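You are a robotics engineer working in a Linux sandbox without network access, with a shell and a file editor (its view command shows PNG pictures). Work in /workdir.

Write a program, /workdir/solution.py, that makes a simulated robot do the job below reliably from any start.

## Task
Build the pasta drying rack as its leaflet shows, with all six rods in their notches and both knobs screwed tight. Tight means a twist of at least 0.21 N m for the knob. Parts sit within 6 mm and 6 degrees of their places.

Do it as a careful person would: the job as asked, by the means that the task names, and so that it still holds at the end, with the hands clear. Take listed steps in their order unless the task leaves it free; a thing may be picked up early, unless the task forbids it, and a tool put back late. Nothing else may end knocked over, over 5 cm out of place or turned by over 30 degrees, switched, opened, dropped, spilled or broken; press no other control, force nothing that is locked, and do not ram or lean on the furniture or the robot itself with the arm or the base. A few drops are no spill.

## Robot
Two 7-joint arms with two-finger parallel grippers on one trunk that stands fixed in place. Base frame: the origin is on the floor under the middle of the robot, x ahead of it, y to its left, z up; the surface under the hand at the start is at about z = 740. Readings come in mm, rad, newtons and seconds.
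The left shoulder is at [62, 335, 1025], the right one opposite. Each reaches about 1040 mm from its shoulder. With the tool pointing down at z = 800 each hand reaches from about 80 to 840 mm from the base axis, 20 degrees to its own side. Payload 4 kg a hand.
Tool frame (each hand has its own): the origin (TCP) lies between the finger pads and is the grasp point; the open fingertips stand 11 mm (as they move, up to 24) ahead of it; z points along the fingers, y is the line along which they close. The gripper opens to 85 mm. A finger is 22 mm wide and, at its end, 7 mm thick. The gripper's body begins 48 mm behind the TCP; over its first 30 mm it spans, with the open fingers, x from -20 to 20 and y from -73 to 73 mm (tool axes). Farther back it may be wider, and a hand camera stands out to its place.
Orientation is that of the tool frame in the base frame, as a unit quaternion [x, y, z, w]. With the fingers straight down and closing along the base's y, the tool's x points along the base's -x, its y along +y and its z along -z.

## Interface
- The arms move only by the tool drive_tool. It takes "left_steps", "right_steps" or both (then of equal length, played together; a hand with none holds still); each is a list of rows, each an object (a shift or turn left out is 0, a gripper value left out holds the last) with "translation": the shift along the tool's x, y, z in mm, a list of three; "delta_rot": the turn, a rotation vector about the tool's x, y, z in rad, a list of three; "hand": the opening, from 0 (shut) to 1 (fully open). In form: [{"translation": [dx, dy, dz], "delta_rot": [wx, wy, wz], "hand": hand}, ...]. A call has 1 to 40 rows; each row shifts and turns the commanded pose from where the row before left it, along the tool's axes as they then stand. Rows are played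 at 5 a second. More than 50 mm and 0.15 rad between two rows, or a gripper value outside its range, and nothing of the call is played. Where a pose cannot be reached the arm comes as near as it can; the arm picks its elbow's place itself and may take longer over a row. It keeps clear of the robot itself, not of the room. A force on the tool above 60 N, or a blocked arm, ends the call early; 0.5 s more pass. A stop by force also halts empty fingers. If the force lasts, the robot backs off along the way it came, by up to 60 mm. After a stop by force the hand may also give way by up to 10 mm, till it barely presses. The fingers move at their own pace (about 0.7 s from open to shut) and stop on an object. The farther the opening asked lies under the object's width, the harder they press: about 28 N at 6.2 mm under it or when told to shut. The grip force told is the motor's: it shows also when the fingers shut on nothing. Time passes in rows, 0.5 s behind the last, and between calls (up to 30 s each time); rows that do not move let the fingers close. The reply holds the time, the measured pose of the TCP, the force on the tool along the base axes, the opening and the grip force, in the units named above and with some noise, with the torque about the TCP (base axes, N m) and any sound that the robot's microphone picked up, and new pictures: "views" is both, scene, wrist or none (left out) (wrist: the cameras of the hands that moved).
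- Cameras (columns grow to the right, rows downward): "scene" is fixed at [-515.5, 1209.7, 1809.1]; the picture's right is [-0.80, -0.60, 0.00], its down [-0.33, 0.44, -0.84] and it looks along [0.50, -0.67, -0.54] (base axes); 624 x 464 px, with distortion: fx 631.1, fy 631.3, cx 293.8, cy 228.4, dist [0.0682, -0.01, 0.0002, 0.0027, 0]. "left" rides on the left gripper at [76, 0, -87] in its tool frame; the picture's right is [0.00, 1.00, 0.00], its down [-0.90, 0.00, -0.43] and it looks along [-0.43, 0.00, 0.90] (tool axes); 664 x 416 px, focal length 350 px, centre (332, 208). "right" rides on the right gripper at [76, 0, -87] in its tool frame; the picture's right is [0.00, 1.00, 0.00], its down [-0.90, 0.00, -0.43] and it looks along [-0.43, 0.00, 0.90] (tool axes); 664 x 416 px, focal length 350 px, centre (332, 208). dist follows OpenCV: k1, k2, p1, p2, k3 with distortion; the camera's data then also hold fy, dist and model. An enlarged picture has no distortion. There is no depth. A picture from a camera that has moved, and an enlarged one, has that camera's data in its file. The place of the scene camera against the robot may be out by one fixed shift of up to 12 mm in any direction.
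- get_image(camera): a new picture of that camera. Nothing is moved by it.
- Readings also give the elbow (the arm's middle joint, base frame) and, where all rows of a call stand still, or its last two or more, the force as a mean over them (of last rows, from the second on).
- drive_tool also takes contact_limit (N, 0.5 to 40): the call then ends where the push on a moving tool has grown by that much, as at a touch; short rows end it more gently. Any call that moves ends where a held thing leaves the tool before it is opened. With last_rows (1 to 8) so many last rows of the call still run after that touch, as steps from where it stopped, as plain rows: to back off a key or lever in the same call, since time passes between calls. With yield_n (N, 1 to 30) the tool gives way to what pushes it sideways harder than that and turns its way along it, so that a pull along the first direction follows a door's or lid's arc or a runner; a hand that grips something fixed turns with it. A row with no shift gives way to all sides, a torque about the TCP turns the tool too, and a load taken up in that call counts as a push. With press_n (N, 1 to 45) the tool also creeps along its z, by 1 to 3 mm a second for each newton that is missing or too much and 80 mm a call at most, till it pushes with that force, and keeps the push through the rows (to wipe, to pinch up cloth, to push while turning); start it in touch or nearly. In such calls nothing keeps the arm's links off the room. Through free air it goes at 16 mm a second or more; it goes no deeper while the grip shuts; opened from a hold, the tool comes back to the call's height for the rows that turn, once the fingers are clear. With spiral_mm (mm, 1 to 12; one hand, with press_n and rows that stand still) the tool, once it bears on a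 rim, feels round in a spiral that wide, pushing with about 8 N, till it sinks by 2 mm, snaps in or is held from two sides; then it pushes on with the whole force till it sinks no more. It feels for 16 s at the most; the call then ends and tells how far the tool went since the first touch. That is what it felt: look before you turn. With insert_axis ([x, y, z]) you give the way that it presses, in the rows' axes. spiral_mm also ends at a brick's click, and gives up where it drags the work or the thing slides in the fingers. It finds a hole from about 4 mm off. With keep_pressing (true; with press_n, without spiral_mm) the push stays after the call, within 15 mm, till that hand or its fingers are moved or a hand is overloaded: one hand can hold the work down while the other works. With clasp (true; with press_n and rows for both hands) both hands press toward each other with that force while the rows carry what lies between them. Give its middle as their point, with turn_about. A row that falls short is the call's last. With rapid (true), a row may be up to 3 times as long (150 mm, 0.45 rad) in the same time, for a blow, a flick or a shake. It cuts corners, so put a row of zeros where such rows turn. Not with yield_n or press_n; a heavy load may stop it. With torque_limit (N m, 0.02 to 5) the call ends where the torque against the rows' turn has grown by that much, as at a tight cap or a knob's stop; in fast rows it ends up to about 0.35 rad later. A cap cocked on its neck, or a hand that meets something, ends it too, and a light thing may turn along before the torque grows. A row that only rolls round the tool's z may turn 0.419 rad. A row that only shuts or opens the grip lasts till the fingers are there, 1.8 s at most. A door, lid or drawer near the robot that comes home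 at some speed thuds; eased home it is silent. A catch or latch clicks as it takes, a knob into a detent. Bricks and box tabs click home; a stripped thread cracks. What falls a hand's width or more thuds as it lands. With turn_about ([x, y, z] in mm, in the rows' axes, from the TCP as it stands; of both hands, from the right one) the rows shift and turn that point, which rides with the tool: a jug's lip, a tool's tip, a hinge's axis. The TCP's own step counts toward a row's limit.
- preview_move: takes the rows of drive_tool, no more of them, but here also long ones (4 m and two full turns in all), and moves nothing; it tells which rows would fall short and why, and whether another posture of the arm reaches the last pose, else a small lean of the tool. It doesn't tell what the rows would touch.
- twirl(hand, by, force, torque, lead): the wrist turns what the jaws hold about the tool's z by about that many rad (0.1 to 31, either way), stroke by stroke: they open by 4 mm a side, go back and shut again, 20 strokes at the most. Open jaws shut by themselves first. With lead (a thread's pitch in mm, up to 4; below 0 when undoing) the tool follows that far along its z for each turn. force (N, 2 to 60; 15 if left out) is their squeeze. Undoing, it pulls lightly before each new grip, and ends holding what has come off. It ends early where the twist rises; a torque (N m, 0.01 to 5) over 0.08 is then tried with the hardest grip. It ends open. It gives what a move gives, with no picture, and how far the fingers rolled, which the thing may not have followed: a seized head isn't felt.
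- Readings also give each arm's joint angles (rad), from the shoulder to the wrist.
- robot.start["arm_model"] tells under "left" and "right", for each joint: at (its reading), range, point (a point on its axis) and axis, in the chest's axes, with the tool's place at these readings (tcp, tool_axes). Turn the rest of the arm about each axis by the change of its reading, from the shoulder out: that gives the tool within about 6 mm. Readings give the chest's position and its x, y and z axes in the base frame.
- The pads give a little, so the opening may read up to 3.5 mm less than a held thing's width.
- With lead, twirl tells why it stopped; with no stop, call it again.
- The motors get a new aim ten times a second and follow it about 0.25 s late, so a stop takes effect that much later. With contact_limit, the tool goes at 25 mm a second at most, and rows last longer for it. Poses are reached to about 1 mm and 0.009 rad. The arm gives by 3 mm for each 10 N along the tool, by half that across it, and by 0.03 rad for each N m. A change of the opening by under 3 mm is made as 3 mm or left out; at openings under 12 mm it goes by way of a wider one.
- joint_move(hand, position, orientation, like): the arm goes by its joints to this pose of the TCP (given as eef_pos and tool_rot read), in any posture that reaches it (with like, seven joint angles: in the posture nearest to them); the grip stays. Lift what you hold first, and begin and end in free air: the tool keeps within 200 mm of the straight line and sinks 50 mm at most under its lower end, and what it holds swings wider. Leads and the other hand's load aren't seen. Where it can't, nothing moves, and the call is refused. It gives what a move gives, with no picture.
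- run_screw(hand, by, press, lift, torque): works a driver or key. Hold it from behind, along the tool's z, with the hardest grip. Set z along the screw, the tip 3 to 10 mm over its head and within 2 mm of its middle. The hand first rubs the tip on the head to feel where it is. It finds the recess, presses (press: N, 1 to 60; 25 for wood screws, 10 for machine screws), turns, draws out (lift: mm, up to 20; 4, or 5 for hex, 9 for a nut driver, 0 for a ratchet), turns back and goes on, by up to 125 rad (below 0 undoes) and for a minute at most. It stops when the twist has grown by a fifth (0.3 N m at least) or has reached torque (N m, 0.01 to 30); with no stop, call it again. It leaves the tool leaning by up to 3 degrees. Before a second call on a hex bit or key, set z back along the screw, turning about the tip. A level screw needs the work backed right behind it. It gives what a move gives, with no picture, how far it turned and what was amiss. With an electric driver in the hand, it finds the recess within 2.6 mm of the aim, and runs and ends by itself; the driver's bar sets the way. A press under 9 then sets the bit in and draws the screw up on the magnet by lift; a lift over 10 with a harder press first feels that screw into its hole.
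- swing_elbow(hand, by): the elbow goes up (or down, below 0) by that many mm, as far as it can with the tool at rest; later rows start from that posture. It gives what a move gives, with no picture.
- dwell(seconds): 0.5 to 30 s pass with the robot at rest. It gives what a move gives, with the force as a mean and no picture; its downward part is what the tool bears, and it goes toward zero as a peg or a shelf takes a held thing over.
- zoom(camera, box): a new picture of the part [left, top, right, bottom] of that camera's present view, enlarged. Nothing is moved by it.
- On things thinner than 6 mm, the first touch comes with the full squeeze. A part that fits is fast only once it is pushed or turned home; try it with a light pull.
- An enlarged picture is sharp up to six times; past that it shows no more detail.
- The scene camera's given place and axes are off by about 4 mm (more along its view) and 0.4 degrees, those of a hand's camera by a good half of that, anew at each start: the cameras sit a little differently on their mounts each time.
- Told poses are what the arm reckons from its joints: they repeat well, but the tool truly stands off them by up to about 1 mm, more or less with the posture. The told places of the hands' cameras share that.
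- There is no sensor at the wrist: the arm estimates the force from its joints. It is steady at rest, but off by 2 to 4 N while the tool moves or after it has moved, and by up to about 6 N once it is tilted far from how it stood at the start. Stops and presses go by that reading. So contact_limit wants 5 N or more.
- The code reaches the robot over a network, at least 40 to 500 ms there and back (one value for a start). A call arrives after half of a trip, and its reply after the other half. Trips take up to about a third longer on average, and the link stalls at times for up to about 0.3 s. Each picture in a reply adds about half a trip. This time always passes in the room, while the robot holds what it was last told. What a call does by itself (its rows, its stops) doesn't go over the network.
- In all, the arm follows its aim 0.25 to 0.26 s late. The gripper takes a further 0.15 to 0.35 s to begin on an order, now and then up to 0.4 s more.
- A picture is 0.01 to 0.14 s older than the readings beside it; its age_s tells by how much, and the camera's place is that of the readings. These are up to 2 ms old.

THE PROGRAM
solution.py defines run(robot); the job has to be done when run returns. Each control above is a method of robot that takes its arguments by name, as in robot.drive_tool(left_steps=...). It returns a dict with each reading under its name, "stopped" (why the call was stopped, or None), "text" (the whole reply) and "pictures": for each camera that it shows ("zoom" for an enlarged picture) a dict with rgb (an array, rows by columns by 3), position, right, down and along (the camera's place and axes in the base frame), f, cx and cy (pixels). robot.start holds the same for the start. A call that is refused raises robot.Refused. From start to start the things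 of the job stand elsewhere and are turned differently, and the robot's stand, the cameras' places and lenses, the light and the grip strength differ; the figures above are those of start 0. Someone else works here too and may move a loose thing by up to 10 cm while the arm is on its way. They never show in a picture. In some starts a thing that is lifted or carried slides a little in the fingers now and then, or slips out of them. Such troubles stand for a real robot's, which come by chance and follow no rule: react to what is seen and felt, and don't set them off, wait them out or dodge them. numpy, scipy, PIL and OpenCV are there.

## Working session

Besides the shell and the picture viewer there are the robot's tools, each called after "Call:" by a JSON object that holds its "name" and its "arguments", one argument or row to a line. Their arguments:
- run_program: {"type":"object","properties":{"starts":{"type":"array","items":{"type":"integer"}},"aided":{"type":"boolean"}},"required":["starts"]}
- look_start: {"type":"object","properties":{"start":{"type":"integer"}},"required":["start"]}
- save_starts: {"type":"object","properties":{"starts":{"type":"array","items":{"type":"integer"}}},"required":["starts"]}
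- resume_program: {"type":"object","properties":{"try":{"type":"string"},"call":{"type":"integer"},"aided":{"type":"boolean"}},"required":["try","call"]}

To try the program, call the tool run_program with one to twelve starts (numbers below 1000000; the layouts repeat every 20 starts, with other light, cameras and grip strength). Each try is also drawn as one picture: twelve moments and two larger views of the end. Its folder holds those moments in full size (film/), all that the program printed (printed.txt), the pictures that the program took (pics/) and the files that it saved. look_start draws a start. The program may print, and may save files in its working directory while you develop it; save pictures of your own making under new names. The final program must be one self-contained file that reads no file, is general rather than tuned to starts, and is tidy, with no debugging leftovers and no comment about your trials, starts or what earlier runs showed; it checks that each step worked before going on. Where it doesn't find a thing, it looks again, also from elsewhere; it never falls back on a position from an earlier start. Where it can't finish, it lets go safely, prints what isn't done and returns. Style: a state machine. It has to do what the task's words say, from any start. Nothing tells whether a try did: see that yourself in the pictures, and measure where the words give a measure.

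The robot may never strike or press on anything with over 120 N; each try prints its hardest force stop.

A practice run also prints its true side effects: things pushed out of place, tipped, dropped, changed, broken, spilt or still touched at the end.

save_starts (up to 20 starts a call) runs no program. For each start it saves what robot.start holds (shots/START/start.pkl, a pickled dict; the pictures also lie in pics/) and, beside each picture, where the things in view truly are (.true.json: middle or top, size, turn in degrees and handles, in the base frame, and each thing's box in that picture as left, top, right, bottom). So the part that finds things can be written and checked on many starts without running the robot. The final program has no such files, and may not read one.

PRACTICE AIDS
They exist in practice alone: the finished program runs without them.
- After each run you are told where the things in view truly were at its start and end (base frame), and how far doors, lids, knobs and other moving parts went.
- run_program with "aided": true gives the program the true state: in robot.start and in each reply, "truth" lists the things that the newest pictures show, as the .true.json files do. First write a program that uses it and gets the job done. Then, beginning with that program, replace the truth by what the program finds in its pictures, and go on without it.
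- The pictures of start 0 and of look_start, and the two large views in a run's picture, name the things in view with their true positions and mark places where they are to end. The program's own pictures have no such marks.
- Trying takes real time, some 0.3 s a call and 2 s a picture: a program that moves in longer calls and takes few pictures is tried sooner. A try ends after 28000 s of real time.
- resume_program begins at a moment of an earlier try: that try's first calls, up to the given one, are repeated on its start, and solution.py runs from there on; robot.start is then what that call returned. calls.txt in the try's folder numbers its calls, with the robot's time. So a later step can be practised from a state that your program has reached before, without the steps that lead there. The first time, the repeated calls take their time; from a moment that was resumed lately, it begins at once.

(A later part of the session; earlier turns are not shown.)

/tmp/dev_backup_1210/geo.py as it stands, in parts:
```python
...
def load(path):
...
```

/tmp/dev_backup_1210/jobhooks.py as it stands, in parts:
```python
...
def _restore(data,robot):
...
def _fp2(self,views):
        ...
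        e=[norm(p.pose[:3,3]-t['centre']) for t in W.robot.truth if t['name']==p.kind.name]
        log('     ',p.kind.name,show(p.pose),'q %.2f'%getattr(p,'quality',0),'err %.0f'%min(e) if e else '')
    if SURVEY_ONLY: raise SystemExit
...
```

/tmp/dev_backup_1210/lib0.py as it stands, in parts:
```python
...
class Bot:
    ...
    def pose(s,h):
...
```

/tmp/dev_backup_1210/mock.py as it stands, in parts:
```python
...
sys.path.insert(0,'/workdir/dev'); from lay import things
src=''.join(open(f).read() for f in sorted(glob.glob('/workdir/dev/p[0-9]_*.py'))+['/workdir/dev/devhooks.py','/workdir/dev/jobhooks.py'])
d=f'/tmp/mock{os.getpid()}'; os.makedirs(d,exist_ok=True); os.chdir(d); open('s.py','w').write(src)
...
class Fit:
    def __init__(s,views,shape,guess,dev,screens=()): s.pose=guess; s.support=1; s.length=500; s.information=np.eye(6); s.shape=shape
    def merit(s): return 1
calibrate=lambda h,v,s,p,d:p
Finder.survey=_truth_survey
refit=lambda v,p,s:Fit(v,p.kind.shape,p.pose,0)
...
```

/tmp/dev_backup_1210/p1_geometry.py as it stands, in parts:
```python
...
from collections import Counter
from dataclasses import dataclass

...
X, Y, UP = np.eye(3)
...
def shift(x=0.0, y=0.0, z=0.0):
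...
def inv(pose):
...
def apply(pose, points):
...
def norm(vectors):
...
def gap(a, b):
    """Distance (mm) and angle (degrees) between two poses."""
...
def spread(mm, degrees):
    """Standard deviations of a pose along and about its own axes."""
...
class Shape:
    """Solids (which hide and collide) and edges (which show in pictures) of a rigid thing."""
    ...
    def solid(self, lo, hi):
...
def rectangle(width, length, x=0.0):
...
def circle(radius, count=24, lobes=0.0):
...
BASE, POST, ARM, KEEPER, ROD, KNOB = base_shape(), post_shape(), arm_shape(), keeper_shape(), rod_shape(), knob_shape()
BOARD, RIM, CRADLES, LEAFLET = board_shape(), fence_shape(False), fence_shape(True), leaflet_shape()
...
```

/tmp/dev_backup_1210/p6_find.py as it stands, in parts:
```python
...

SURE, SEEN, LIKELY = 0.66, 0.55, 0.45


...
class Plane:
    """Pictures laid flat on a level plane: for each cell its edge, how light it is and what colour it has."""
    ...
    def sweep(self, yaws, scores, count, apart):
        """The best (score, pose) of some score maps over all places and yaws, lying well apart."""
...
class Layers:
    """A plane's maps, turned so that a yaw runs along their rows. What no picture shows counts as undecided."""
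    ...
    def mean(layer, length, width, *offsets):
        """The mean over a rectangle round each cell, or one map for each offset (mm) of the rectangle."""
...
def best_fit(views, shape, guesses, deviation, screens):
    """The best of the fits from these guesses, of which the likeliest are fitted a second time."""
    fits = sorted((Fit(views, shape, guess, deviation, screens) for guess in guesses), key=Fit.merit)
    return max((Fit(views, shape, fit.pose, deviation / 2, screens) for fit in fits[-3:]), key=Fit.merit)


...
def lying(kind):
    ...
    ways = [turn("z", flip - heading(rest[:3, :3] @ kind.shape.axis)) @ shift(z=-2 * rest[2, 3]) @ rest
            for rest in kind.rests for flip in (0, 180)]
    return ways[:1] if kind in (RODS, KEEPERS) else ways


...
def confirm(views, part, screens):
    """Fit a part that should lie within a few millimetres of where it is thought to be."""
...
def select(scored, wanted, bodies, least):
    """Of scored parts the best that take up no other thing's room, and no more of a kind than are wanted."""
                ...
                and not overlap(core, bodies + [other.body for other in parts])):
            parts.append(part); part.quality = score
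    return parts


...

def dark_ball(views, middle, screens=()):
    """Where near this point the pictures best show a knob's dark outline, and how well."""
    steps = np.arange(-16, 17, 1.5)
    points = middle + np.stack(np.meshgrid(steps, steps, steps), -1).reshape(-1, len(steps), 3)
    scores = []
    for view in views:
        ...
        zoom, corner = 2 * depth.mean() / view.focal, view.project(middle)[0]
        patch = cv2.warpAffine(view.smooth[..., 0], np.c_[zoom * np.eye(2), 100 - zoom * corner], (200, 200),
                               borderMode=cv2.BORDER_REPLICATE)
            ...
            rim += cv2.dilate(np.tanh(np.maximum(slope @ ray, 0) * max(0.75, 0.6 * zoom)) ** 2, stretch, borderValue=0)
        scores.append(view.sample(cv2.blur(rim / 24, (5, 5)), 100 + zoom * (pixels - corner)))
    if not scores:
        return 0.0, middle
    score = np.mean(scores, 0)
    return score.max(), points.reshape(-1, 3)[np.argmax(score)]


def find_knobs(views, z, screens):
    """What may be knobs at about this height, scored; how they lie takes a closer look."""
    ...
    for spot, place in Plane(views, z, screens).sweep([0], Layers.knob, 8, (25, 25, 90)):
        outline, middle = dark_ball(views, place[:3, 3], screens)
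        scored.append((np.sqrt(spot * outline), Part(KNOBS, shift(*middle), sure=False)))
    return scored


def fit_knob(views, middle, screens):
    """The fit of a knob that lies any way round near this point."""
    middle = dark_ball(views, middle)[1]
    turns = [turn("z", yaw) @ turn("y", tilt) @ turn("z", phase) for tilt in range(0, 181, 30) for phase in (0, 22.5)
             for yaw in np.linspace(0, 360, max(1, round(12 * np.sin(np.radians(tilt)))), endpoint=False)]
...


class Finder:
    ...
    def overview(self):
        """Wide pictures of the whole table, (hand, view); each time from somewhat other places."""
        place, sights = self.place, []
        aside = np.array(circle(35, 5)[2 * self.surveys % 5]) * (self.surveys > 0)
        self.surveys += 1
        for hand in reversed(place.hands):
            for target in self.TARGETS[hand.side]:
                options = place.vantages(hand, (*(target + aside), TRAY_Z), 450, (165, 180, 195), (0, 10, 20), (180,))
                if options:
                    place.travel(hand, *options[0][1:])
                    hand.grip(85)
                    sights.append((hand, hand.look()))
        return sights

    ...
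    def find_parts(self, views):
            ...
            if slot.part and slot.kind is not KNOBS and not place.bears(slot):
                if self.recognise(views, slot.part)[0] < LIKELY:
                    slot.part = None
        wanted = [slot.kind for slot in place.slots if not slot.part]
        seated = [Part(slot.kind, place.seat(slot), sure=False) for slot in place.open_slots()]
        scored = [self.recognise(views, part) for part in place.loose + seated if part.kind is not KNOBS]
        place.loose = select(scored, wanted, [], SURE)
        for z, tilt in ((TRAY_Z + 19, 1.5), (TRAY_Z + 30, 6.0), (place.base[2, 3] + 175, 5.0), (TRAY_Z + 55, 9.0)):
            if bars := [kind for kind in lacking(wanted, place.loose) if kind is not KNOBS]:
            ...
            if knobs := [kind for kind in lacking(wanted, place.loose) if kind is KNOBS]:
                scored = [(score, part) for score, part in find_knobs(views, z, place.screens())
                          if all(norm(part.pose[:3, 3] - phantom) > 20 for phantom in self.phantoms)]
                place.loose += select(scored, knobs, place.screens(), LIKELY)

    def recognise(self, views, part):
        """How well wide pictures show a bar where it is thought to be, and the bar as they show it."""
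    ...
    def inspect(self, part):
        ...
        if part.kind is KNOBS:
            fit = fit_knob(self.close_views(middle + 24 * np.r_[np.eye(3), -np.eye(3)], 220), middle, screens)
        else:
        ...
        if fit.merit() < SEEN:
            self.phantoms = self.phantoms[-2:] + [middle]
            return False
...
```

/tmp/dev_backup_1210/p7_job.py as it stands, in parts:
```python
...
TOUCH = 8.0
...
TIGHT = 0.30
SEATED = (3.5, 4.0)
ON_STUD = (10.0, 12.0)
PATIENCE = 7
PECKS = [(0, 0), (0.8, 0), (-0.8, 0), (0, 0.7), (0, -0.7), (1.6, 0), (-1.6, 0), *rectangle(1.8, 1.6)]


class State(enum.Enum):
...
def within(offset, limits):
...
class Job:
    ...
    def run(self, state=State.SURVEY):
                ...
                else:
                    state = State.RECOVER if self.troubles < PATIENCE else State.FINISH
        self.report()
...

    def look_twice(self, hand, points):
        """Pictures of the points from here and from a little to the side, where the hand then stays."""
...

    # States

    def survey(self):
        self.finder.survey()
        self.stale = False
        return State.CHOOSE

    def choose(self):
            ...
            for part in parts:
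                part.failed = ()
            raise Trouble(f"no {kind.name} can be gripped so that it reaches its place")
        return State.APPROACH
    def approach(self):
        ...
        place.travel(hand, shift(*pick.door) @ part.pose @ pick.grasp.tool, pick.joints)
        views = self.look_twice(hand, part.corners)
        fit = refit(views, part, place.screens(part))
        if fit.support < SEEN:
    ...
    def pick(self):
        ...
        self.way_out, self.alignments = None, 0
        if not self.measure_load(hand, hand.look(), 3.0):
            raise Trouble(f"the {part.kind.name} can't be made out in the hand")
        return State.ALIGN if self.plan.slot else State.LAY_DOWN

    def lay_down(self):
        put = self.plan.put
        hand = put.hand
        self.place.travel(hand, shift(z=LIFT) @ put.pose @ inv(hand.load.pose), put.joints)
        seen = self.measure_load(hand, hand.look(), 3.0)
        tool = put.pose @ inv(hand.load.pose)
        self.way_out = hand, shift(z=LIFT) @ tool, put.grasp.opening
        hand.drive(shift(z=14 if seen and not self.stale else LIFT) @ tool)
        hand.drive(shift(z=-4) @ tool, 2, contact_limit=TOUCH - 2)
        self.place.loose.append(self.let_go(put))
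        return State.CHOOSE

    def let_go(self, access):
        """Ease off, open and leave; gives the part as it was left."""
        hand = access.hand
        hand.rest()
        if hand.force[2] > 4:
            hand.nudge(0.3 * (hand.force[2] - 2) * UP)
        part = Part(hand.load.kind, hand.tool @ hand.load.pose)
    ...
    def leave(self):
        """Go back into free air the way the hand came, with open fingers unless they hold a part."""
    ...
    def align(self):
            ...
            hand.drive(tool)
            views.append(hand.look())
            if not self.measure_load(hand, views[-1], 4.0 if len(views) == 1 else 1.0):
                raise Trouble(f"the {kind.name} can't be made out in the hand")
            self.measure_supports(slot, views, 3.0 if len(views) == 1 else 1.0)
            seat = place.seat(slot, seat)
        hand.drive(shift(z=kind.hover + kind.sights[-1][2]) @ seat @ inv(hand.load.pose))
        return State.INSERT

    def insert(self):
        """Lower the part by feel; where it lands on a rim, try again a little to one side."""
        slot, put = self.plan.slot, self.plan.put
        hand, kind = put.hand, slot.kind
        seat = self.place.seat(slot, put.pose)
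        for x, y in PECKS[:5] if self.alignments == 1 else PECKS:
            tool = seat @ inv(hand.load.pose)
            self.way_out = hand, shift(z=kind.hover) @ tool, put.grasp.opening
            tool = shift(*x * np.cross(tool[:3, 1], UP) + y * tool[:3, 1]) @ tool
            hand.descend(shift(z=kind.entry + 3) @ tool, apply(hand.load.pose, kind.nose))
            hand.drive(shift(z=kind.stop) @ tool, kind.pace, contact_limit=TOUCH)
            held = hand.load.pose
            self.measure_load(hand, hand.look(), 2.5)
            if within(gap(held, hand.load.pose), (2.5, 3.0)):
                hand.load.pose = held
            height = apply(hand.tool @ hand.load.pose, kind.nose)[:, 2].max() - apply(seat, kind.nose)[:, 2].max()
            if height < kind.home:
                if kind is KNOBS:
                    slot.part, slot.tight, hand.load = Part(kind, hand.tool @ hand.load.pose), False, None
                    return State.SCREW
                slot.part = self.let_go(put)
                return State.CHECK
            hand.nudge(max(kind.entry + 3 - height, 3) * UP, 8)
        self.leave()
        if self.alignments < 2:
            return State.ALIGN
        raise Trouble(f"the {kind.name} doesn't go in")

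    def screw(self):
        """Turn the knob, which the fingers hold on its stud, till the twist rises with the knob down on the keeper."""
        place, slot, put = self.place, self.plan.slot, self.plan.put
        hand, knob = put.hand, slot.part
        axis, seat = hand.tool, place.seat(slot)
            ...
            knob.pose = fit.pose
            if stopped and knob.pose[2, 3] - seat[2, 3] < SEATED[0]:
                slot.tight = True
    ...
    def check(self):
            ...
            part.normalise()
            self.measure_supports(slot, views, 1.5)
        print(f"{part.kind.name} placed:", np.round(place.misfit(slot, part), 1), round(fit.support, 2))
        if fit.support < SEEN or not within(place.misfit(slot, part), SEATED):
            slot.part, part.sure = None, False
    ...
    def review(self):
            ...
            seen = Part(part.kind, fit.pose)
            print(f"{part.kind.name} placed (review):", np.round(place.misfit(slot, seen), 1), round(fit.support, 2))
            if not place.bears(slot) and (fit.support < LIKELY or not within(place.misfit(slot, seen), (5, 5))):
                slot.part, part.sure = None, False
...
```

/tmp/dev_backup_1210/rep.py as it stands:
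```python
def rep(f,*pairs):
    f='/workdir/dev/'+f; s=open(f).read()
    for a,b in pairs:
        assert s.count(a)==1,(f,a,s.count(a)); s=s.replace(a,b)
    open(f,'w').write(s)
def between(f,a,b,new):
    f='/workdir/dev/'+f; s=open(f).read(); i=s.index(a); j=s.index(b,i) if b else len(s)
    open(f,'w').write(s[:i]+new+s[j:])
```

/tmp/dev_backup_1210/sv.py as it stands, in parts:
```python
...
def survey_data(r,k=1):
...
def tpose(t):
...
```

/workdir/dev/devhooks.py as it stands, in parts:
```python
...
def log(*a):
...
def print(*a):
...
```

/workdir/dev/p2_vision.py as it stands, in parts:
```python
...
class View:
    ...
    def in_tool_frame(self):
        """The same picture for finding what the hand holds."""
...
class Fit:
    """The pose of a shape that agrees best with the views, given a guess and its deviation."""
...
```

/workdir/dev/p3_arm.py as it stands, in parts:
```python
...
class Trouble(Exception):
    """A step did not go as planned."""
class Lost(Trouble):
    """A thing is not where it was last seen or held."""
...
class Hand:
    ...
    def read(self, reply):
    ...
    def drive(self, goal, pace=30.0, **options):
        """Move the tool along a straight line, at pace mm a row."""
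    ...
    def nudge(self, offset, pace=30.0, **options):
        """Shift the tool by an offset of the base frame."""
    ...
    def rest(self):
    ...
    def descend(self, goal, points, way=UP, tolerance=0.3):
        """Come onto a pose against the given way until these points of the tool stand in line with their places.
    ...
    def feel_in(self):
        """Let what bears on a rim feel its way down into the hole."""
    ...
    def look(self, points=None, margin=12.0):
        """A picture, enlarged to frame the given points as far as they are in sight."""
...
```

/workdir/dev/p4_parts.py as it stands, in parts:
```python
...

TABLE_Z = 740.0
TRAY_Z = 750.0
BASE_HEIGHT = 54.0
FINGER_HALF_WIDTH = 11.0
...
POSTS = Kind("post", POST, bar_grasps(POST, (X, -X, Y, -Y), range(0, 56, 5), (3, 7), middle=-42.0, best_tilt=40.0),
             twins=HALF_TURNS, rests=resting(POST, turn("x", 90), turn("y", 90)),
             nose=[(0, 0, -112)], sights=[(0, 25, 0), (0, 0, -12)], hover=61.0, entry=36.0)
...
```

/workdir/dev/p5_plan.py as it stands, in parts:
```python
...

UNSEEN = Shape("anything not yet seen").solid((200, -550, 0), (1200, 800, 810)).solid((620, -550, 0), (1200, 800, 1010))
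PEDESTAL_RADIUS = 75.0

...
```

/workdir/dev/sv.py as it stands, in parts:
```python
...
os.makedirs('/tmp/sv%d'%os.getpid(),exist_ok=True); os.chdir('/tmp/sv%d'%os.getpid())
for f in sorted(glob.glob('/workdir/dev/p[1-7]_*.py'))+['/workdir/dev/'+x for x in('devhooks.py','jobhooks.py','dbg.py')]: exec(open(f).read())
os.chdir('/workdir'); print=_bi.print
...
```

```bash
cd /workdir; export OMP_NUM_THREADS=1; cat > /tmp/k2.py <<'EOF'
exec(open('/workdir/dev/sv.py').read())
VERBOSE[0]=False
import types
for r in sorted(glob.glob('runs/018_*'))[int(sys.argv[1])::2]:
    T=pickle.load(open(r+'/survey1.pkl','rb'))['truth']; K=[np.array(t['centre']) for t in T if t['name']=='knob']
    for k in range(1,9):
        if not os.path.exists(f'{r}/survey{k}.pkl'): break
        D,V=survey_data(r,k); W=_restore(D['state'],None)
        K=[np.array(t['centre']) for t in D['truth'] if t['name']=='knob']
        scr=[(LEAFLET,W.leaflet),(BASE,W.base)]+[p.body for p in W.built]+[tpose(t) for t in D['truth'] if t['name'] in('post','notched arm','rod','keeper strip') and k==1]+[p.body for p in W.loose if p.kind is not KNOBS]
        out=[]
        for spot, place in Plane(V, TRAY_Z+10, scr).sweep([0], Layers.knob, 8, (25, 25, 90)):
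            outline, middle = dark_ball(V, place[:3, 3], scr)
            e=min(norm(middle-c) for c in K)
            out.append((np.sqrt(spot*outline),'%.2f(%.2f,%.2f) e%.0f'%(np.sqrt(spot*outline),spot,outline,e)+(str(middle.round().astype(int)) if e>9 else '')))
        print(r[-2:],k,' | '.join(o[1] for o in sorted(out)[::-1][:4]),flush=True)
EOF
(python3 /tmp/k2.py 0 > /tmp/k0.txt 2>&1 &) ; python3 /tmp/k2.py 1 > /tmp/k1.txt 2>&1; sleep 8; cat /tmp/k0.txt /tmp/k1.txt
```

```text
40 1 0.87(0.95,0.80) e22[252 221 772] | 0.75(0.85,0.66) e3 | 0.40(0.64,0.25) e535[ 214 -318  772] | 0.38(0.53,0.28) e317[563 322 768]
40 2 0.82(0.95,0.71) e3 | 0.69(0.75,0.63) e11[263 434 750] | 0.44(0.70,0.27) e469[ 208 -252  772] | 0.37(0.53,0.26) e491[ 190 -272  744]
40 3 0.86(0.94,0.78) e23[252 220 774] | 0.74(0.84,0.66) e4 | 0.66(0.68,0.64) e78[194 459 776] | 0.45(0.62,0.32) e123[188 106 753]
40 4 0.87(0.95,0.80) e1 | 0.78(0.89,0.68) e2 | 0.52(0.69,0.39) e119[208 102 753] | 0.49(0.77,0.32) e114[212 106 760]
40 5 0.87(0.94,0.81) e4 | 0.75(0.84,0.67) e4 | 0.43(0.70,0.27) e499[ 205 -282  768] | 0.43(0.69,0.26) e539[ 210 -322  776]
40 6 0.86(0.96,0.77) e1 | 0.77(0.87,0.67) e3 | 0.48(0.77,0.30) e592[ 188 -374  750] | 0.42(0.64,0.28) e49[202 202 770]
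40 7 0.82(0.95,0.71) e4 | 0.69(0.75,0.62) e9 | 0.44(0.56,0.34) e268[214 -50 772] | 0.41(0.63,0.27) e450[ 204 -232  766]
40 8 0.86(0.94,0.78) e17[250 218 768] | 0.74(0.84,0.66) e4 | 0.65(0.66,0.64) e90[179 454 746] | 0.45(0.63,0.33) e128[186 101 750]
42 1 0.65(0.85,0.49) e2 | 0.55(0.82,0.37) e7 | 0.48(0.57,0.40) e357[214  29 766] | 0.31(0.45,0.21) e517[611 788 750]
42 2 0.65(0.83,0.51) e5 | 0.52(0.74,0.36) e9 | 0.45(0.78,0.26) e664[ 188 -278  747] | 0.39(0.57,0.27) e134[174 306 744]
42 3 0.64(0.85,0.48) e0 | 0.62(0.88,0.44) e3 | 0.61(0.62,0.59) e81[180 452 746] | 0.41(0.81,0.21) e785[ 180 -400  744]
42 4 0.68(0.90,0.52) e0 | 0.60(0.87,0.41) e13[296 376 747] | 0.48(0.51,0.46) e469[209 -84 760] | 0.45(0.76,0.27) e707[ 178 -320  744]
42 5 0.62(0.86,0.45) e4 | 0.61(0.88,0.42) e4 | 0.43(0.76,0.25) e705[ 190 -320  748] | 0.31(0.48,0.20) e263[562 361 770]
42 6 0.68(0.90,0.51) e4 | 0.57(0.89,0.36) e1 | 0.41(0.64,0.27) e271[205 122 774] | 0.41(0.66,0.25) e811[ 179 -426  776]
42 7 0.64(0.82,0.50) e5 | 0.55(0.73,0.42) e1 | 0.45(0.77,0.26) e663[ 192 -278  752] | 0.40(0.57,0.28) e159[175 274 747]
44 1 0.80(0.92,0.70) e2 | 0.61(0.68,0.55) e5 | 0.44(0.64,0.31) e577[728 770 774] | 0.39(0.51,0.30) e274[553 343 747]
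44 2 0.77(0.87,0.68) e1 | 0.61(0.64,0.57) e6 | 0.45(0.80,0.26) e584[ 192 -271  748] | 0.40(0.63,0.25) e673[832 790 746]
44 3 0.80(0.91,0.70) e3 | 0.67(0.63,0.71) e7 | 0.67(0.69,0.65) e114[188 457 764] | 0.41(0.69,0.24) e576[728 768 772]
44 4 0.79(0.92,0.69) e3 | 0.64(0.72,0.56) e21[243 310 774] | 0.44(0.71,0.27) e159[184 160 752] | 0.43(0.65,0.29) e643[810 770 776]
44 5 0.80(0.92,0.70) e1 | 0.44(0.76,0.26) e609[ 193 -296  752] | 0.38(0.54,0.27) e269[548 346 766] | 0.37(0.57,0.25) e616[778 769 771]
44 6 0.82(0.92,0.73) e3 | 0.67(0.92,0.49) e168[193 148 756] | 0.44(0.70,0.28) e738[ 175 -424  774] | 0.36(0.71,0.18) e680[ 182 -366  744]
44 7 0.77(0.86,0.69) e9 | 0.60(0.62,0.58) e6 | 0.45(0.82,0.25) e577[ 208 -265  774] | 0.42(0.67,0.26) e684[847 788 747]
46 1 0.70(0.75,0.65) e9[306 603 764] | 0.63(0.80,0.49) e2 | 0.50(0.79,0.32) e403[258  90 759] | 0.45(0.74,0.27) e456[252  38 744]
46 2 0.62(0.71,0.54) e19[310 602 772] | 0.62(0.76,0.50) e2 | 0.40(0.56,0.28) e416[259  77 770] | 0.40(0.53,0.29) e657[ 251 -166  747]
46 3 0.72(0.76,0.68) e2 | 0.61(0.82,0.46) e5 | 0.58(0.61,0.55) e168[182 454 752] | 0.48(0.79,0.29) e422[262  70 771]
46 4 0.68(0.75,0.62) e8 | 0.64(0.83,0.49) e3 | 0.49(0.62,0.39) e595[ 260 -106  772] | 0.47(0.56,0.40) e596[ 260 -106  776]
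46 5 0.72(0.78,0.66) e4 | 0.63(0.81,0.49) e3 | 0.45(0.71,0.28) e428[255  66 756] | 0.40(0.52,0.32) e640[ 258 -150  774]
46 6 0.69(0.75,0.63) e8 | 0.64(0.83,0.49) e2 | 0.44(0.76,0.25) e338[250 160 744] | 0.42(0.70,0.26) e907[ 187 -410  760]
46 7 0.63(0.77,0.52) e3 | 0.62(0.70,0.55) e15[308 602 770] | 0.41(0.69,0.24) e772[ 232 -280  744] | 0.40(0.58,0.28) e658[ 251 -168  746]
41 1 0.91(0.97,0.84) e7 | 0.74(0.84,0.65) e2 | 0.39(0.44,0.34) e313[564 478 766] | 0.38(0.50,0.29) e318[569 340 750]
41 2 0.89(0.96,0.83) e1 | 0.68(0.78,0.58) e1 | 0.44(0.78,0.25) e683[ 192 -270  750] | 0.42(0.71,0.25) e661[ 192 -249  752]
41 3 0.90(0.98,0.82) e2 | 0.72(0.83,0.63) e2 | 0.65(0.71,0.59) e90[182 454 752] | 0.45(0.51,0.40) e474[216 -62 776]
41 4 0.90(0.97,0.84) e4 | 0.76(0.88,0.65) e5 | 0.42(0.49,0.36) e491[349 -74 765] | 0.40(0.65,0.25) e600[788 776 771]
41 5 0.90(0.99,0.83) e1 | 0.72(0.82,0.62) e2 | 0.44(0.73,0.26) e688[ 204 -276  768] | 0.41(0.76,0.22) e722[ 198 -310  759]
41 6 0.90(0.98,0.83) e12[238 525 744] | 0.75(0.87,0.65) e2 | 0.40(0.76,0.21) e784[ 178 -370  744] | 0.34(0.70,0.16) e1002[ 724 -479  774]
41 7 0.90(0.97,0.83) e2 | 0.68(0.79,0.58) e1 | 0.43(0.70,0.26) e653[ 204 -242  768] | 0.40(0.64,0.25) e681[ 194 -268  754]
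43 1 0.71(0.81,0.63) e4 | 0.60(0.80,0.45) e4 | 0.51(0.54,0.48) e446[ 212 -100  768] | 0.37(0.50,0.27) e309[208  40 758]
43 2 0.69(0.78,0.61) e6 | 0.65(0.80,0.53) e4 | 0.45(0.73,0.27) e608[ 188 -260  746] | 0.39(0.61,0.25) e638[ 198 -292  759]
43 3 0.73(0.82,0.65) e4 | 0.68(0.79,0.59) e149[190 456 771] | 0.62(0.87,0.44) e3 | 0.53(0.60,0.46) e464[ 208 -118  758]
43 4 0.72(0.94,0.56) e5 | 0.67(0.78,0.58) e4 | 0.51(0.54,0.48) e430[215 -84 776] | 0.38(0.49,0.29) e685[ 574 -280  759]
43 5 0.70(0.80,0.61) e4 | 0.63(0.88,0.46) e6 | 0.44(0.70,0.27) e645[ 206 -300  772] | 0.43(0.73,0.25) e663[ 192 -316  750]
43 6 0.71(0.79,0.63) e6 | 0.69(0.90,0.53) e14[286 340 774] | 0.45(0.74,0.28) e771[ 180 -424  776] | 0.43(0.68,0.28) e216[186 148 747]
43 7 0.73(0.86,0.61) e3 | 0.69(0.77,0.61) e6 | 0.46(0.74,0.28) e595[ 193 -248  753] | 0.38(0.58,0.25) e639[ 188 -292  746]
43 8 0.81(0.91,0.72) e2 | 0.63(0.86,0.46) e2 | 0.62(0.66,0.59) e104[193 457 776] | 0.52(0.58,0.46) e465[ 215 -120  774]
45 1 0.66(0.68,0.63) e4 | 0.63(0.79,0.50) e2 | 0.50(0.61,0.40) e426[ 261 -126  776] | 0.44(0.82,0.23) e670[ 179 -362  748]
45 2 0.64(0.75,0.55) e3 | 0.58(0.62,0.54) e6 | 0.44(0.57,0.34) e659[ 608 -276  744] | 0.36(0.52,0.25) e388[692 732 764]
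45 3 0.69(0.76,0.63) e4 | 0.63(0.66,0.61) e183[195 458 776] | 0.61(0.79,0.47) e3 | 0.52(0.75,0.36) e249[256  52 750]
45 4 0.66(0.70,0.63) e9 | 0.63(0.79,0.51) e6 | 0.49(0.56,0.43) e408[ 254 -108  750] | 0.43(0.60,0.30) e353[251 -52 744]
45 5 0.64(0.81,0.50) e2 | 0.64(0.70,0.58) e2 | 0.47(0.61,0.37) e435[ 256 -135  764] | 0.41(0.59,0.29) e138[254 164 758]
45 6 0.67(0.76,0.59) e3 | 0.61(0.81,0.46) e3 | 0.43(0.54,0.34) e78[262 226 770] | 0.42(0.67,0.27) e174[218 138 759]
45 7 0.64(0.76,0.53) e6 | 0.58(0.62,0.55) e4 | 0.43(0.55,0.33) e660[ 614 -272  771] | 0.41(0.49,0.34) e469[ 252 -168  746]
45 8 0.71(0.78,0.64) e22[292 300 776] | 0.61(0.62,0.60) e185[186 456 759] | 0.61(0.80,0.46) e2 | 0.53(0.62,0.45) e448[ 252 -148  746]
47 1 0.67(0.84,0.53) e1 | 0.65(0.74,0.57) e5 | 0.40(0.65,0.24) e679[ 174 -366  744] | 0.37(0.53,0.27) e270[553 348 770]
47 2 0.67(0.85,0.53) e1 | 0.67(0.75,0.59) e2 | 0.37(0.52,0.26) e277[562 330 748] | 0.29(0.66,0.13) e864[ 658 -478  776]
47 3 0.72(0.87,0.60) e1 | 0.70(0.79,0.61) e66[184 457 759] | 0.63(0.69,0.59) e5 | 0.45(0.72,0.28) e716[ 176 -404  744]
47 4 0.68(0.87,0.54) e1 | 0.67(0.81,0.55) e6 | 0.44(0.77,0.26) e653[ 174 -340  744] | 0.39(0.64,0.24) e651[812 780 765]
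47 5 0.66(0.83,0.53) e2 | 0.65(0.76,0.56) e2 | 0.41(0.54,0.31) e673[ 538 -320  771] | 0.36(0.53,0.24) e290[576 329 750]
47 6 0.71(0.87,0.58) e1 | 0.61(0.73,0.51) e3 | 0.57(0.55,0.60) e64[186 461 758] | 0.49(0.56,0.43) e351[213 -40 770]
47 7 0.72(0.82,0.63) e5 | 0.65(0.81,0.53) e1 | 0.42(0.54,0.33) e88[204 274 753] | 0.38(0.50,0.28) e375[444 773 774]
```

```bash
cd /workdir/dev; cat > /tmp/e2.py <<'EOF'
import sys; sys.path.insert(0,'/workdir/dev')
from rep import *
rep('p4_parts.py',('TABLE_Z = 740.0\n','TABLE_Z = 740.0\nNEAREST_TABLE = 200.0\n'))
rep('p5_plan.py',('''UNSEEN = Shape("anything not yet seen").solid((200, -550, 0), (1200, 800, 810)).solid((620, -550, 0), (1200, 800, 1010))
''','''UNSEEN = Shape("anything not yet seen").solid((NEAREST_TABLE, -550, 0), (1200, 800, 810))
UNSEEN.solid((620, -550, 0), (1200, 800, 1010))
'''))
rep('p6_find.py',
('''for guess in guesses), key=Fit.merit)
    return max((Fit(views, shape, fit.pose, deviation / 2, screens) for fit in fits[-3:]), key=Fit.merit)''',
'''for guess in guesses), key=Fit.gain)
    return max((Fit(views, shape, fit.pose, deviation / 2, screens) for fit in fits[-3:]), key=Fit.gain)'''),
('''            for rest in kind.rests for flip in (0, 180)]
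    return ways''','''            for rest in kind.rests for flip in (0, 180) if rest[2, 3] < 20]
    return ways'''),
('''def dark_ball(views, middle, screens=()):
    """Where near this point the pictures best show a knob's dark outline, and how well."""
    steps = np.arange(-16, 17, 1.5)
    points = middle + np.stack(np.meshgrid(steps, steps, steps), -1).reshape(-1, len(steps), 3)
''','''def dark_ball(views, middle, reach, screens=()):
    """Where within reach of this point the pictures best show a knob's dark outline, and how well."""
    steps = np.linspace(-reach, reach, 23)
    points = middle + np.stack(np.meshgrid(steps, steps, steps), -1).reshape(-1, len(steps), 3)
'''),
('np.c_[zoom * np.eye(2), 100 - zoom * corner], (200, 200),','np.c_[zoom * np.eye(2), 130 - zoom * corner], (260, 260),'),
('(5, 5)), 100 + zoom * (pixels - corner)))','(5, 5)), 130 + zoom * (pixels - corner)))'),
('''    score = np.mean(scores, 0)
''','''    score = np.mean(scores, 0) * (1 - 0.05 * (norm(points - middle) / reach) ** 2)
'''),
('''        outline, middle = dark_ball(views, place[:3, 3], screens)
        scored.append((np.sqrt(spot * outline), Part(KNOBS, shift(*middle), sure=False)))
''','''        outline, middle = dark_ball(views, place[:3, 3], 16, screens)
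        if middle[0] > NEAREST_TABLE + 10:
            scored.append((np.sqrt(spot * outline), Part(KNOBS, shift(*middle), sure=False)))
'''),
('''    middle = dark_ball(views, middle)[1]
''','''    for reach in (28, 8):
        middle = dark_ball(views, middle, reach)[1]
'''),
('''        place, sights = self.place, []
        aside = np.array(circle(35, 5)[2 * self.surveys % 5]) * (self.surveys > 0)
        self.surveys += 1
        for hand in reversed(place.hands):
            for target in self.TARGETS[hand.side]:
                options = place.vantages(hand, (*(target + aside), TRAY_Z), 450, (165, 180, 195), (0, 10, 20), (180,))
                if options:
''','''        place, sights = self.place, []
        aside = np.array([*circle(35, 5)[2 * self.surveys % 5], 0]) * (self.surveys > 0)
        self.surveys += 1
        for hand in reversed(place.hands):
            targets = [((*target, TRAY_Z) + aside, 450) for target in self.TARGETS[hand.side]]
            if hand.side == "left" and place.built:
                targets += [(apply(place.base, (x, 0, 150)), 330) for x in (-70, 70)]
            for target, reach in targets:
                options = place.vantages(hand, target, reach, (165, 180, 195), (0, 10, 20), (180,))
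                if options:
'''),
('''                if self.recognise(views, slot.part)[0] < LIKELY:
                    slot.part = None
''','''                fit = confirm(views, slot.part, place.screens(slot.part))
                if fit.length > IN_SIGHT and fit.support < LIKELY:
                    slot.part = None
'''),
('''        place.loose = select(scored, wanted, [], SURE)
''','''        scored += [(1.0, Part(KNOBS, part.pose, part.failed, sure=False)) for part in place.loose if part.kind is KNOBS]
        place.loose = select(scored, wanted, [], SURE)
'''),
('''                scored = [(score, part) for score, part in find_knobs(views, z, place.screens())
                          if all(norm(part.pose[:3, 3] - phantom) > 20 for phantom in self.phantoms)]
                place.loose += select(scored, knobs, place.screens(), LIKELY)
''','''                scored = [(score * 0.8 ** sum(norm(part.pose[:3, 3] - each) < 25 for each in self.phantoms), part)
                          for score, part in find_knobs(views, z, place.screens())]
                place.loose += select(scored, knobs, place.screens(), LIKELY)
'''),
('middle + 24 * np.r_[np.eye(3), -np.eye(3)], 220)','middle + 32 * np.r_[np.eye(3), -np.eye(3)], 220)'),
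('self.phantoms = self.phantoms[-2:] + [middle]','self.phantoms.append(middle)'),
('SURE, SEEN, LIKELY = 0.66, 0.55, 0.45\n','SURE, SEEN, LIKELY = 0.66, 0.55, 0.45  # shares of a shape\'s edges that pictures bear out\nIN_SIGHT = 150.0  # the length of edge that tells whether a bar is there\n'),
('parts.append(part); part.quality = score','parts.append(part)'),
)
rep('jobhooks.py',("'q %.2f'%getattr(p,'quality',0),",""))
EOF
python3 /tmp/e2.py; cd /workdir; sed -i 's/dark_ball(V, place\[:3, 3\], scr)/dark_ball(V, place[:3, 3], 16, scr)/; s/            e=min(norm(middle-c) for c in K)/            if middle[0]<210: continue\n            e=min(norm(middle-c) for c in K)/; s/\[::-1\]\[:4\]/[::-1][:3]/' /tmp/k2.py;  export OMP_NUM_THREADS=1; (python3 /tmp/k2.py 0 > /tmp/k0.txt 2>&1 &) ; python3 /tmp/k2.py 1 > /tmp/k1.txt 2>&1; sleep 8; cat /tmp/k0.txt /tmp/k1.txt | sed 's/([^)]*)//g' | paste - - | cut -c1-200
```

```text
40 1 0.87 e7 | 0.75 e1 | 0.37 e319[566 325 760]	40 2 0.82 e4 | 0.68 e6 | 0.36 e322[564 255 766]
40 3 0.86 e7 | 0.74 e3 | 0.16 e528[770 278 744]	40 4 0.87 e1 | 0.78 e2 | 0.51 e117[211 103 760]
40 5 0.87 e7 | 0.75 e3	40 6 0.86 e4 | 0.77 e3
40 7 0.82 e2 | 0.67 e6 | 0.35 e410[591 679 760]	40 8 0.86 e10[249 216 761] | 0.74 e3 | 0.34 e329[566 297 761]
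42 1 0.64 e2 | 0.55 e4 | 0.47 e360[211  27 760]	42 2 0.65 e3 | 0.52 e2 | 0.33 e629[779 783 761]
42 3 0.64 e2 | 0.62 e3 | 0.31 e939[ 675 -485  760]	42 4 0.68 e1 | 0.60 e2 | 0.48 e469[210 -85 763]
42 5 0.62 e2 | 0.61 e3 | 0.31 e263[561 361 770]	42 6 0.67 e2 | 0.57 e0 | 0.25 e954[ 724 -478  772]
42 7 0.64 e3 | 0.55 e3 | 0.32 e638[790 784 759]	44 1 0.80 e2 | 0.61 e3 | 0.42 e579[728 772 770]
44 2 0.77 e1 | 0.60 e4 | 0.39 e683[852 779 763]	44 3 0.79 e2 | 0.67 e6 | 0.40 e568[707 779 757]
44 4 0.79 e1 | 0.63 e7 | 0.43 e644[803 781 759]	44 5 0.80 e4 | 0.37 e269[548 345 766] | 0.37 e609[761 779 757]
44 6 0.82 e2 | 0.29 e929[ 724 -478  773] | 0.00 e667[834 778 760]	44 7 0.77 e1 | 0.60 e4 | 0.41 e672[838 782 757]
46 1 0.70 e7 | 0.63 e2 | 0.50 e404[257  90 757]	46 2 0.62 e1 | 0.62 e13[307 603 767] | 0.39 e405[255  89 759]
46 3 0.72 e4 | 0.61 e3 | 0.48 e423[257  70 759]	46 4 0.68 e9 | 0.64 e2 | 0.49 e596[ 256 -106  761]
46 5 0.72 e2 | 0.63 e2 | 0.44 e426[256  67 760]	46 6 0.69 e5 | 0.64 e2 | 0.41 e337[252 160 747]
46 7 0.63 e4 | 0.62 e11[307 603 766] | 0.40 e657[ 251 -167  744]	41 1 0.91 e5 | 0.73 e1 | 0.38 e313[564 478 766]
41 2 0.89 e5 | 0.67 e1 | 0.35 e312[564 346 767]	41 3 0.90 e5 | 0.72 e1 | 0.43 e473[216 -62 773]
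41 4 0.90 e4 | 0.76 e3 | 0.41 e492[350 -74 766]	41 5 0.90 e4 | 0.72 e1 | 0.00 e978[ 654 -486  760]
41 6 0.90 e7 | 0.75 e2 | 0.32 e1003[ 724 -480  772]	41 7 0.89 e5 | 0.68 e3 | 0.37 e451[614 779 763]
43 1 0.71 e6 | 0.60 e2 | 0.33 e266[724 773 769]	43 2 0.69 e2 | 0.65 e3 | 0.33 e360[829 786 753]
43 3 0.73 e6 | 0.62 e2 | 0.36 e919[ 682 -487  754]	43 4 0.72 e3 | 0.67 e6 | 0.37 e677[ 556 -279  761]
43 5 0.70 e7 | 0.63 e1 | 0.31 e304[772 772 767]	43 6 0.71 e2 | 0.69 e2 | 0.34 e360[834 779 763]
43 7 0.72 e3 | 0.69 e7 | 0.32 e363[839 776 756]	43 8 0.81 e5 | 0.63 e2 | 0.36 e918[ 682 -487  756]
45 1 0.65 e8 | 0.63 e1 | 0.49 e425[ 256 -125  759]	45 2 0.64 e2 | 0.57 e4 | 0.44 e657[ 605 -275  757]
45 3 0.69 e8 | 0.61 e1 | 0.52 e247[259  53 760]	45 4 0.66 e7 | 0.63 e6 | 0.49 e407[ 257 -107  761]
45 5 0.64 e2 | 0.64 e2 | 0.47 e435[ 255 -135  760]	45 6 0.67 e10[290 299 763] | 0.61 e1 | 0.41 e78[261 226 769]
45 7 0.64 e4 | 0.58 e4 | 0.42 e656[ 603 -275  757]	45 8 0.71 e8 | 0.61 e2 | 0.53 e448[ 255 -148  759]
47 1 0.67 e2 | 0.65 e3 | 0.37 e271[554 347 766]	47 2 0.67 e2 | 0.67 e3 | 0.36 e276[562 329 750]
47 3 0.72 e2 | 0.63 e3 | 0.35 e275[561 329 748]	47 4 0.68 e2 | 0.67 e3 | 0.39 e653[813 783 761]
47 5 0.66 e2 | 0.65 e3 | 0.41 e673[ 540 -321  761]	47 6 0.71 e2 | 0.61 e6 | 0.25 e893[ 712 -483  763]
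47 7 0.72 e4 | 0.65 e1 | 0.37 e276[562 330 750]	
```

```bash
cd /workdir/dev; grep -h "placed" ../runs/018*/log.txt | sed 's/.*## //' | sort | awk '{printf "%s; ", $0}' | cut -c1-1500; echo; cat > /tmp/e3.py <<'EOF'
import sys; sys.path.insert(0,'/workdir/dev')
from rep import *
rep('p7_job.py',
('''SEATED = (3.5, 4.0)
ON_STUD = (10.0, 12.0)
PATIENCE = 7
PECKS = [(0, 0), (0.8, 0), (-0.8, 0), (0, 0.7), (0, -0.7), (1.6, 0), (-1.6, 0), *rectangle(1.8, 1.6)]
''','''SEATED = (4.5, 4.0)
ON_STUD = (10.0, 12.0)
SCREWED_DOWN = 3.0
PATIENCE = 7
PECKS = [(0, 0), (1, 0), (-1, 0), (0, 1), (0, -1), (2, 0), (-2, 0), *rectangle(2.2, 2.2)]
'''),
('State.RECOVER if self.troubles < PATIENCE else State.FINISH','State.RECOVER if self.troubles < PATIENCE + 2 else State.FINISH'),
('''    def survey(self):
''','''    def survey(self):
        if self.troubles >= PATIENCE:
            return State.FINISH
'''),
('''                part.failed = ()
''','''                part.failed, part.sure = (), False
'''),
('views = self.look_twice(hand, part.corners)\n        fit = refit','views = self.look_twice(hand, part)\n        fit = refit'),
('views = self.look_twice(hand, part.corners)\n        fit = confirm','views = self.look_twice(hand, part)\n        fit = confirm'),
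('''        if not self.measure_load(hand, hand.look(), 3.0):
            raise Trouble(f"the {part.kind.name} can't be made out in the hand")
''','''        self.measure_load(hand, hand.look())
'''),
('''        print(f"{part.kind.name} placed:", np.round(place.misfit(slot, part), 1), round(fit.support, 2))
''',''),
('''            print(f"{part.kind.name} placed (review):", np.round(place.misfit(slot, seen), 1), round(fit.support, 2))
''',''),
('seat[2, 3] < SEATED[0]:','seat[2, 3] < SCREWED_DOWN:'),
('self.measure_supports(slot, views, 1.5)','self.measure_supports(slot, views, 2.0)'),
)
between('p7_job.py','    def look_twice(self','    # States','''    def look_twice(self, hand, part):
        """Pictures of a part from here and from a little to the side, where the hand then stays."""
        views = [hand.look(part.corners)]
        for side in (65, -65, 35, -35):
            aside = shift(z=15) @ hand.tool @ shift(40 if part.kind is RODS else 0, side)
            if self.place.within_reach(hand, aside):
                hand.drive(aside)
                return views + [hand.look(part.corners)]
        return views

    def find_load(self, hand, view):
        """The held part's pose in the hand, or None. The pads fix it across; along them it may slide and swing."""
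        load, best = hand.load, None
        shape, across = load.kind.shape, np.abs(load.pose[1, :3]) > 0.8
        screens = [(body, inv(view.tool) @ pose) for body, pose in self.place.bodies()]
        for slack in (0.4, 3.0, 12.0):
            deviation = spread(np.where(across, 0.7, slack + shape.axis), np.where(across, slack, 0.5))
            if shape is KNOB:
                deviation = spread(0.6 + slack / 3, (1 + slack, 1 + slack, 4 + slack))
            fit = Fit([view.in_tool_frame()], shape, load.pose, deviation, screens)
            if not best or fit.support > best.support + 0.08:
                best = fit
        return best.pose if best.support > SEEN else None

    def measure_load(self, hand, view):
        pose = self.find_load(hand, view)
        hand.load.sure = pose is not None
        if pose is None:
            raise Trouble(f"the {hand.load.kind.name} can't be made out in the hand")
        hand.load.pose = pose

    def measure_height(self, hand, seat):
        """How high the held part's nose still stands over the seat."""
        load, pose = hand.load, self.find_load(hand, hand.look())
        load.pose = load.pose if pose is None else pose
        return apply(hand.tool @ load.pose, load.kind.nose)[:, 2].max() - apply(seat, load.kind.nose)[:, 2].max()

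    def measure_supports(self, slot, views, mm):
        """Bring the rack's model into line with what these views show of a slot's supports."""
        place, parts = self.place, self.place.supports(slot)
        if not parts:
            fit = Fit(views, BASE, place.base, spread((mm, mm, 0.5), (0.1, 0.1, mm / 3)), place.bodies()[1:])
            if fit.support < SEEN:
                raise Lost("the base is not where it was")
            place.move_rack(fit.pose @ inv(place.base))
        found = False
        for part in parts:
            main = part.kind is parts[0].kind
            deviation = spread((mm, mm, 0.7), (0.3, 0.3, 0.8)) if main else spread((1, 1, 0.4), (0.2, 0.2, 0.8))
            fit = Fit(views, part.kind.shape, part.pose, deviation, place.bodies(part))
            if main and fit.length > (3 if found else 1) * IN_SIGHT and fit.support < LIKELY:
                raise Lost(f"a {part.kind.name} of the rack is not where it was")
            if fit.support < LIKELY or (main and fit.length < IN_SIGHT):
                continue
            if main and not found:
                top = apply(inv(part.pose), (place.base @ slot.pose)[:3, 3]) * (part.kind is POSTS)
                place.move_rack(shift(*(apply(fit.pose, top) - apply(part.pose, top))))
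            part.pose, found = fit.pose, True
        return found or not parts

''')
between('p7_job.py','    def lay_down(self','    def let_go(','''    def lay_down(self):
        """Set the held part on a free place; from higher up and by feel alone if it may have swung in the fingers."""
        put = self.plan.put
        hand, load = put.hand, put.hand.load
        if not load.sure:
            load.pose = inv(put.grasp.tool)
        self.place.travel(hand, shift(z=LIFT if load.sure else 2 * LIFT) @ put.pose @ inv(load.pose), put.joints)
        pose = self.find_load(hand, hand.look())
        load.pose = load.pose if pose is None else pose
        tool = put.pose @ inv(load.pose)
        self.way_out = hand, shift(z=LIFT) @ tool, put.grasp.opening
        if pose is not None:
            hand.drive(shift(z=LIFT if self.stale else 14) @ tool)
        hand.drive(shift(z=-4) @ tool, 3, contact_limit=TOUCH - 2)
        self.place.loose.append(self.let_go(put))
        return State.CHOOSE

''')
between('p7_job.py','            views.append(hand.look())\n            if not self.measure_load','    def screw(self','''            views.append(hand.look())
            self.measure_load(hand, views[-1])
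            found = self.measure_supports(slot, views, 4.0 - len(views))
            seat = place.seat(slot, seat)
        if not found:
            raise Lost(f"the place for the {kind.name} is not in sight")
        grasp = replace(put.grasp, tool=inv(hand.load.pose))
        if not (within(gap(grasp.tool, put.grasp.tool), (3.5, 4.0))
                or place.access(hand, grasp, kind.shape, seat, kind.hover, place.clutter())):
            raise Trouble(f"the {kind.name} has slid too far in the fingers")
        hand.drive(shift(z=kind.hover + kind.sights[-1][2]) @ seat @ grasp.tool)
        return State.INSERT

    def insert(self):
        """Lower the part by feel; where it lands on a rim, try again a little to one side."""
        slot, put = self.plan.slot, self.plan.put
        hand, kind = put.hand, slot.kind
        seat = self.place.seat(slot, put.pose)
        for x, y in np.multiply(PECKS[:5] if self.alignments == 1 else PECKS, kind.play):
            tool = seat @ inv(hand.load.pose)
            self.way_out = hand, shift(z=kind.hover) @ tool, put.grasp.opening
            tool = shift(*x * np.cross(tool[:3, 1], UP) + y * tool[:3, 1]) @ tool
            hand.descend(shift(z=kind.entry + 3) @ tool, apply(hand.load.pose, kind.nose))
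            hand.drive(shift(z=kind.stop) @ tool, kind.pace, contact_limit=TOUCH)
            height = self.measure_height(hand, seat)
            if height > kind.home and kind is POSTS:
                hand.feel_in()
                height = self.measure_height(hand, seat)
            if height > kind.home:
                hand.nudge(max(kind.entry + 3 - height, 3) * UP, 8)
            elif kind is KNOBS:
                slot.part, slot.tight, hand.load = Part(kind, hand.tool @ hand.load.pose), False, None
                return State.SCREW
            else:
                slot.part = self.let_go(put)
                return State.CHECK
        self.leave()
        if self.alignments < 2:
            return State.ALIGN
        raise Trouble(f"the {kind.name} doesn't go in")

''')
rep('p1_geometry.py',('from dataclasses import dataclass','from dataclasses import dataclass, replace'))
rep('mock.py',('    def merit(s): return 1\n','    def merit(s): return 1\n    gain=merit\n'))
open('/workdir/dev/jobhooks.py','a').write('''_mf=Workplace.misfit
def _mf2(self,slot,part):
    import sys
    m=_mf(self,slot,part); who=sys._getframe(1).f_code.co_name
    if who!='choose' or m[0]<15: log('## misfit',who,part.kind.name,np.round(m,1))
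    return m
Workplace.misfit=_mf2
''')
EOF
python3 /tmp/e3.py; grep -n "maximum_filter" p*_*.py; cd /workdir; export OMP_NUM_THREADS=1; (python3 dev/mock.py 15 1 > /tmp/m0.txt 2>&1 &); python3 dev/mock.py 4 6; cat /tmp/m0.txt
```

```text
notched arm placed: [0.3 0.9] 0.89; notched arm placed: [0.4 0.3] 0.85; notched arm placed: [0.4 0.5] 0.9; notched arm placed: [0.4 0.6] 0.81; notched arm placed: [0.5 0.4] 0.84; notched arm placed: [0.5 0.6] 0.81; notched arm placed: [0.6 0.5] 0.84; notched arm placed: [0.7 0.1] 0.82; notched arm placed: [0.7 0.9] 0.88; notched arm placed: [0.8 1. ] 0.84; notched arm placed: [0.9 0.5] 0.84; notched arm placed: [0.9 0.5] 0.9; notched arm placed: [1.1 0.4] 0.84; notched arm placed: [1.2 0.3] 0.82; notched arm placed: [1.2 0.6] 0.88; notched arm placed: [2.4 0.6] 0.82; post placed: [0.3 1. ] 0.96; post placed: [0.5 0.9] 0.96; post placed: [0.8 0.5] 0.82; post placed: [0.8 0.5] 0.88; post placed: [1.  0.6] 0.91; post placed: [1.1 0.6] 0.85; post placed: [1.2 0.4] 0.92; post placed: [1.2 0.5] 0.95; post placed: [1.5 0.5] 0.73; post placed: [1.6 0.6] 0.87; post placed: [1.6 0.6] 0.88; post placed: [1.7 0.5] 0.77; post placed: [2.  1.9] 0.83; post placed: [2.1 0.6] 0.93; post placed: [2.2 0.3] 0.91; post placed: [2.4 0.7] 0.86; rod placed: [2.7 0.3] 0.91; 

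p1_geometry.py:11:from scipy.ndimage import gaussian_filter1d, maximum_filter, maximum_filter1d
The rack is built and both knobs are tight.
4 sim 1170 s, calls 798, pics 153, real 51 s, built 14 /tmp/mock5676
CHOOSE: no post can be gripped so that it reaches its place
CHOOSE: no post can be gripped so that it reaches its place
CHOOSE: no post can be gripped so that it reaches its place
CHOOSE: no post can be gripped so that it reaches its place
CHOOSE: no post can be gripped so that it reaches its place
CHOOSE: no post can be gripped so that it reaches its place
CHOOSE: no post can be gripped so that it reaches its place
Not done: post (2), notched arm (2), rod (6), keeper strip (2), knob (2)
6 sim 475 s, calls 248, pics 57, real 52 s, built 0 /tmp/mock5676
The rack is built and both knobs are tight.
15 sim 976 s, calls 692, pics 140, real 13 s, built 14 /tmp/mock5675
The rack is built and both knobs are tight.
1 sim 1057 s, calls 737, pics 144, real 20 s, built 14 /tmp/mock5675
```

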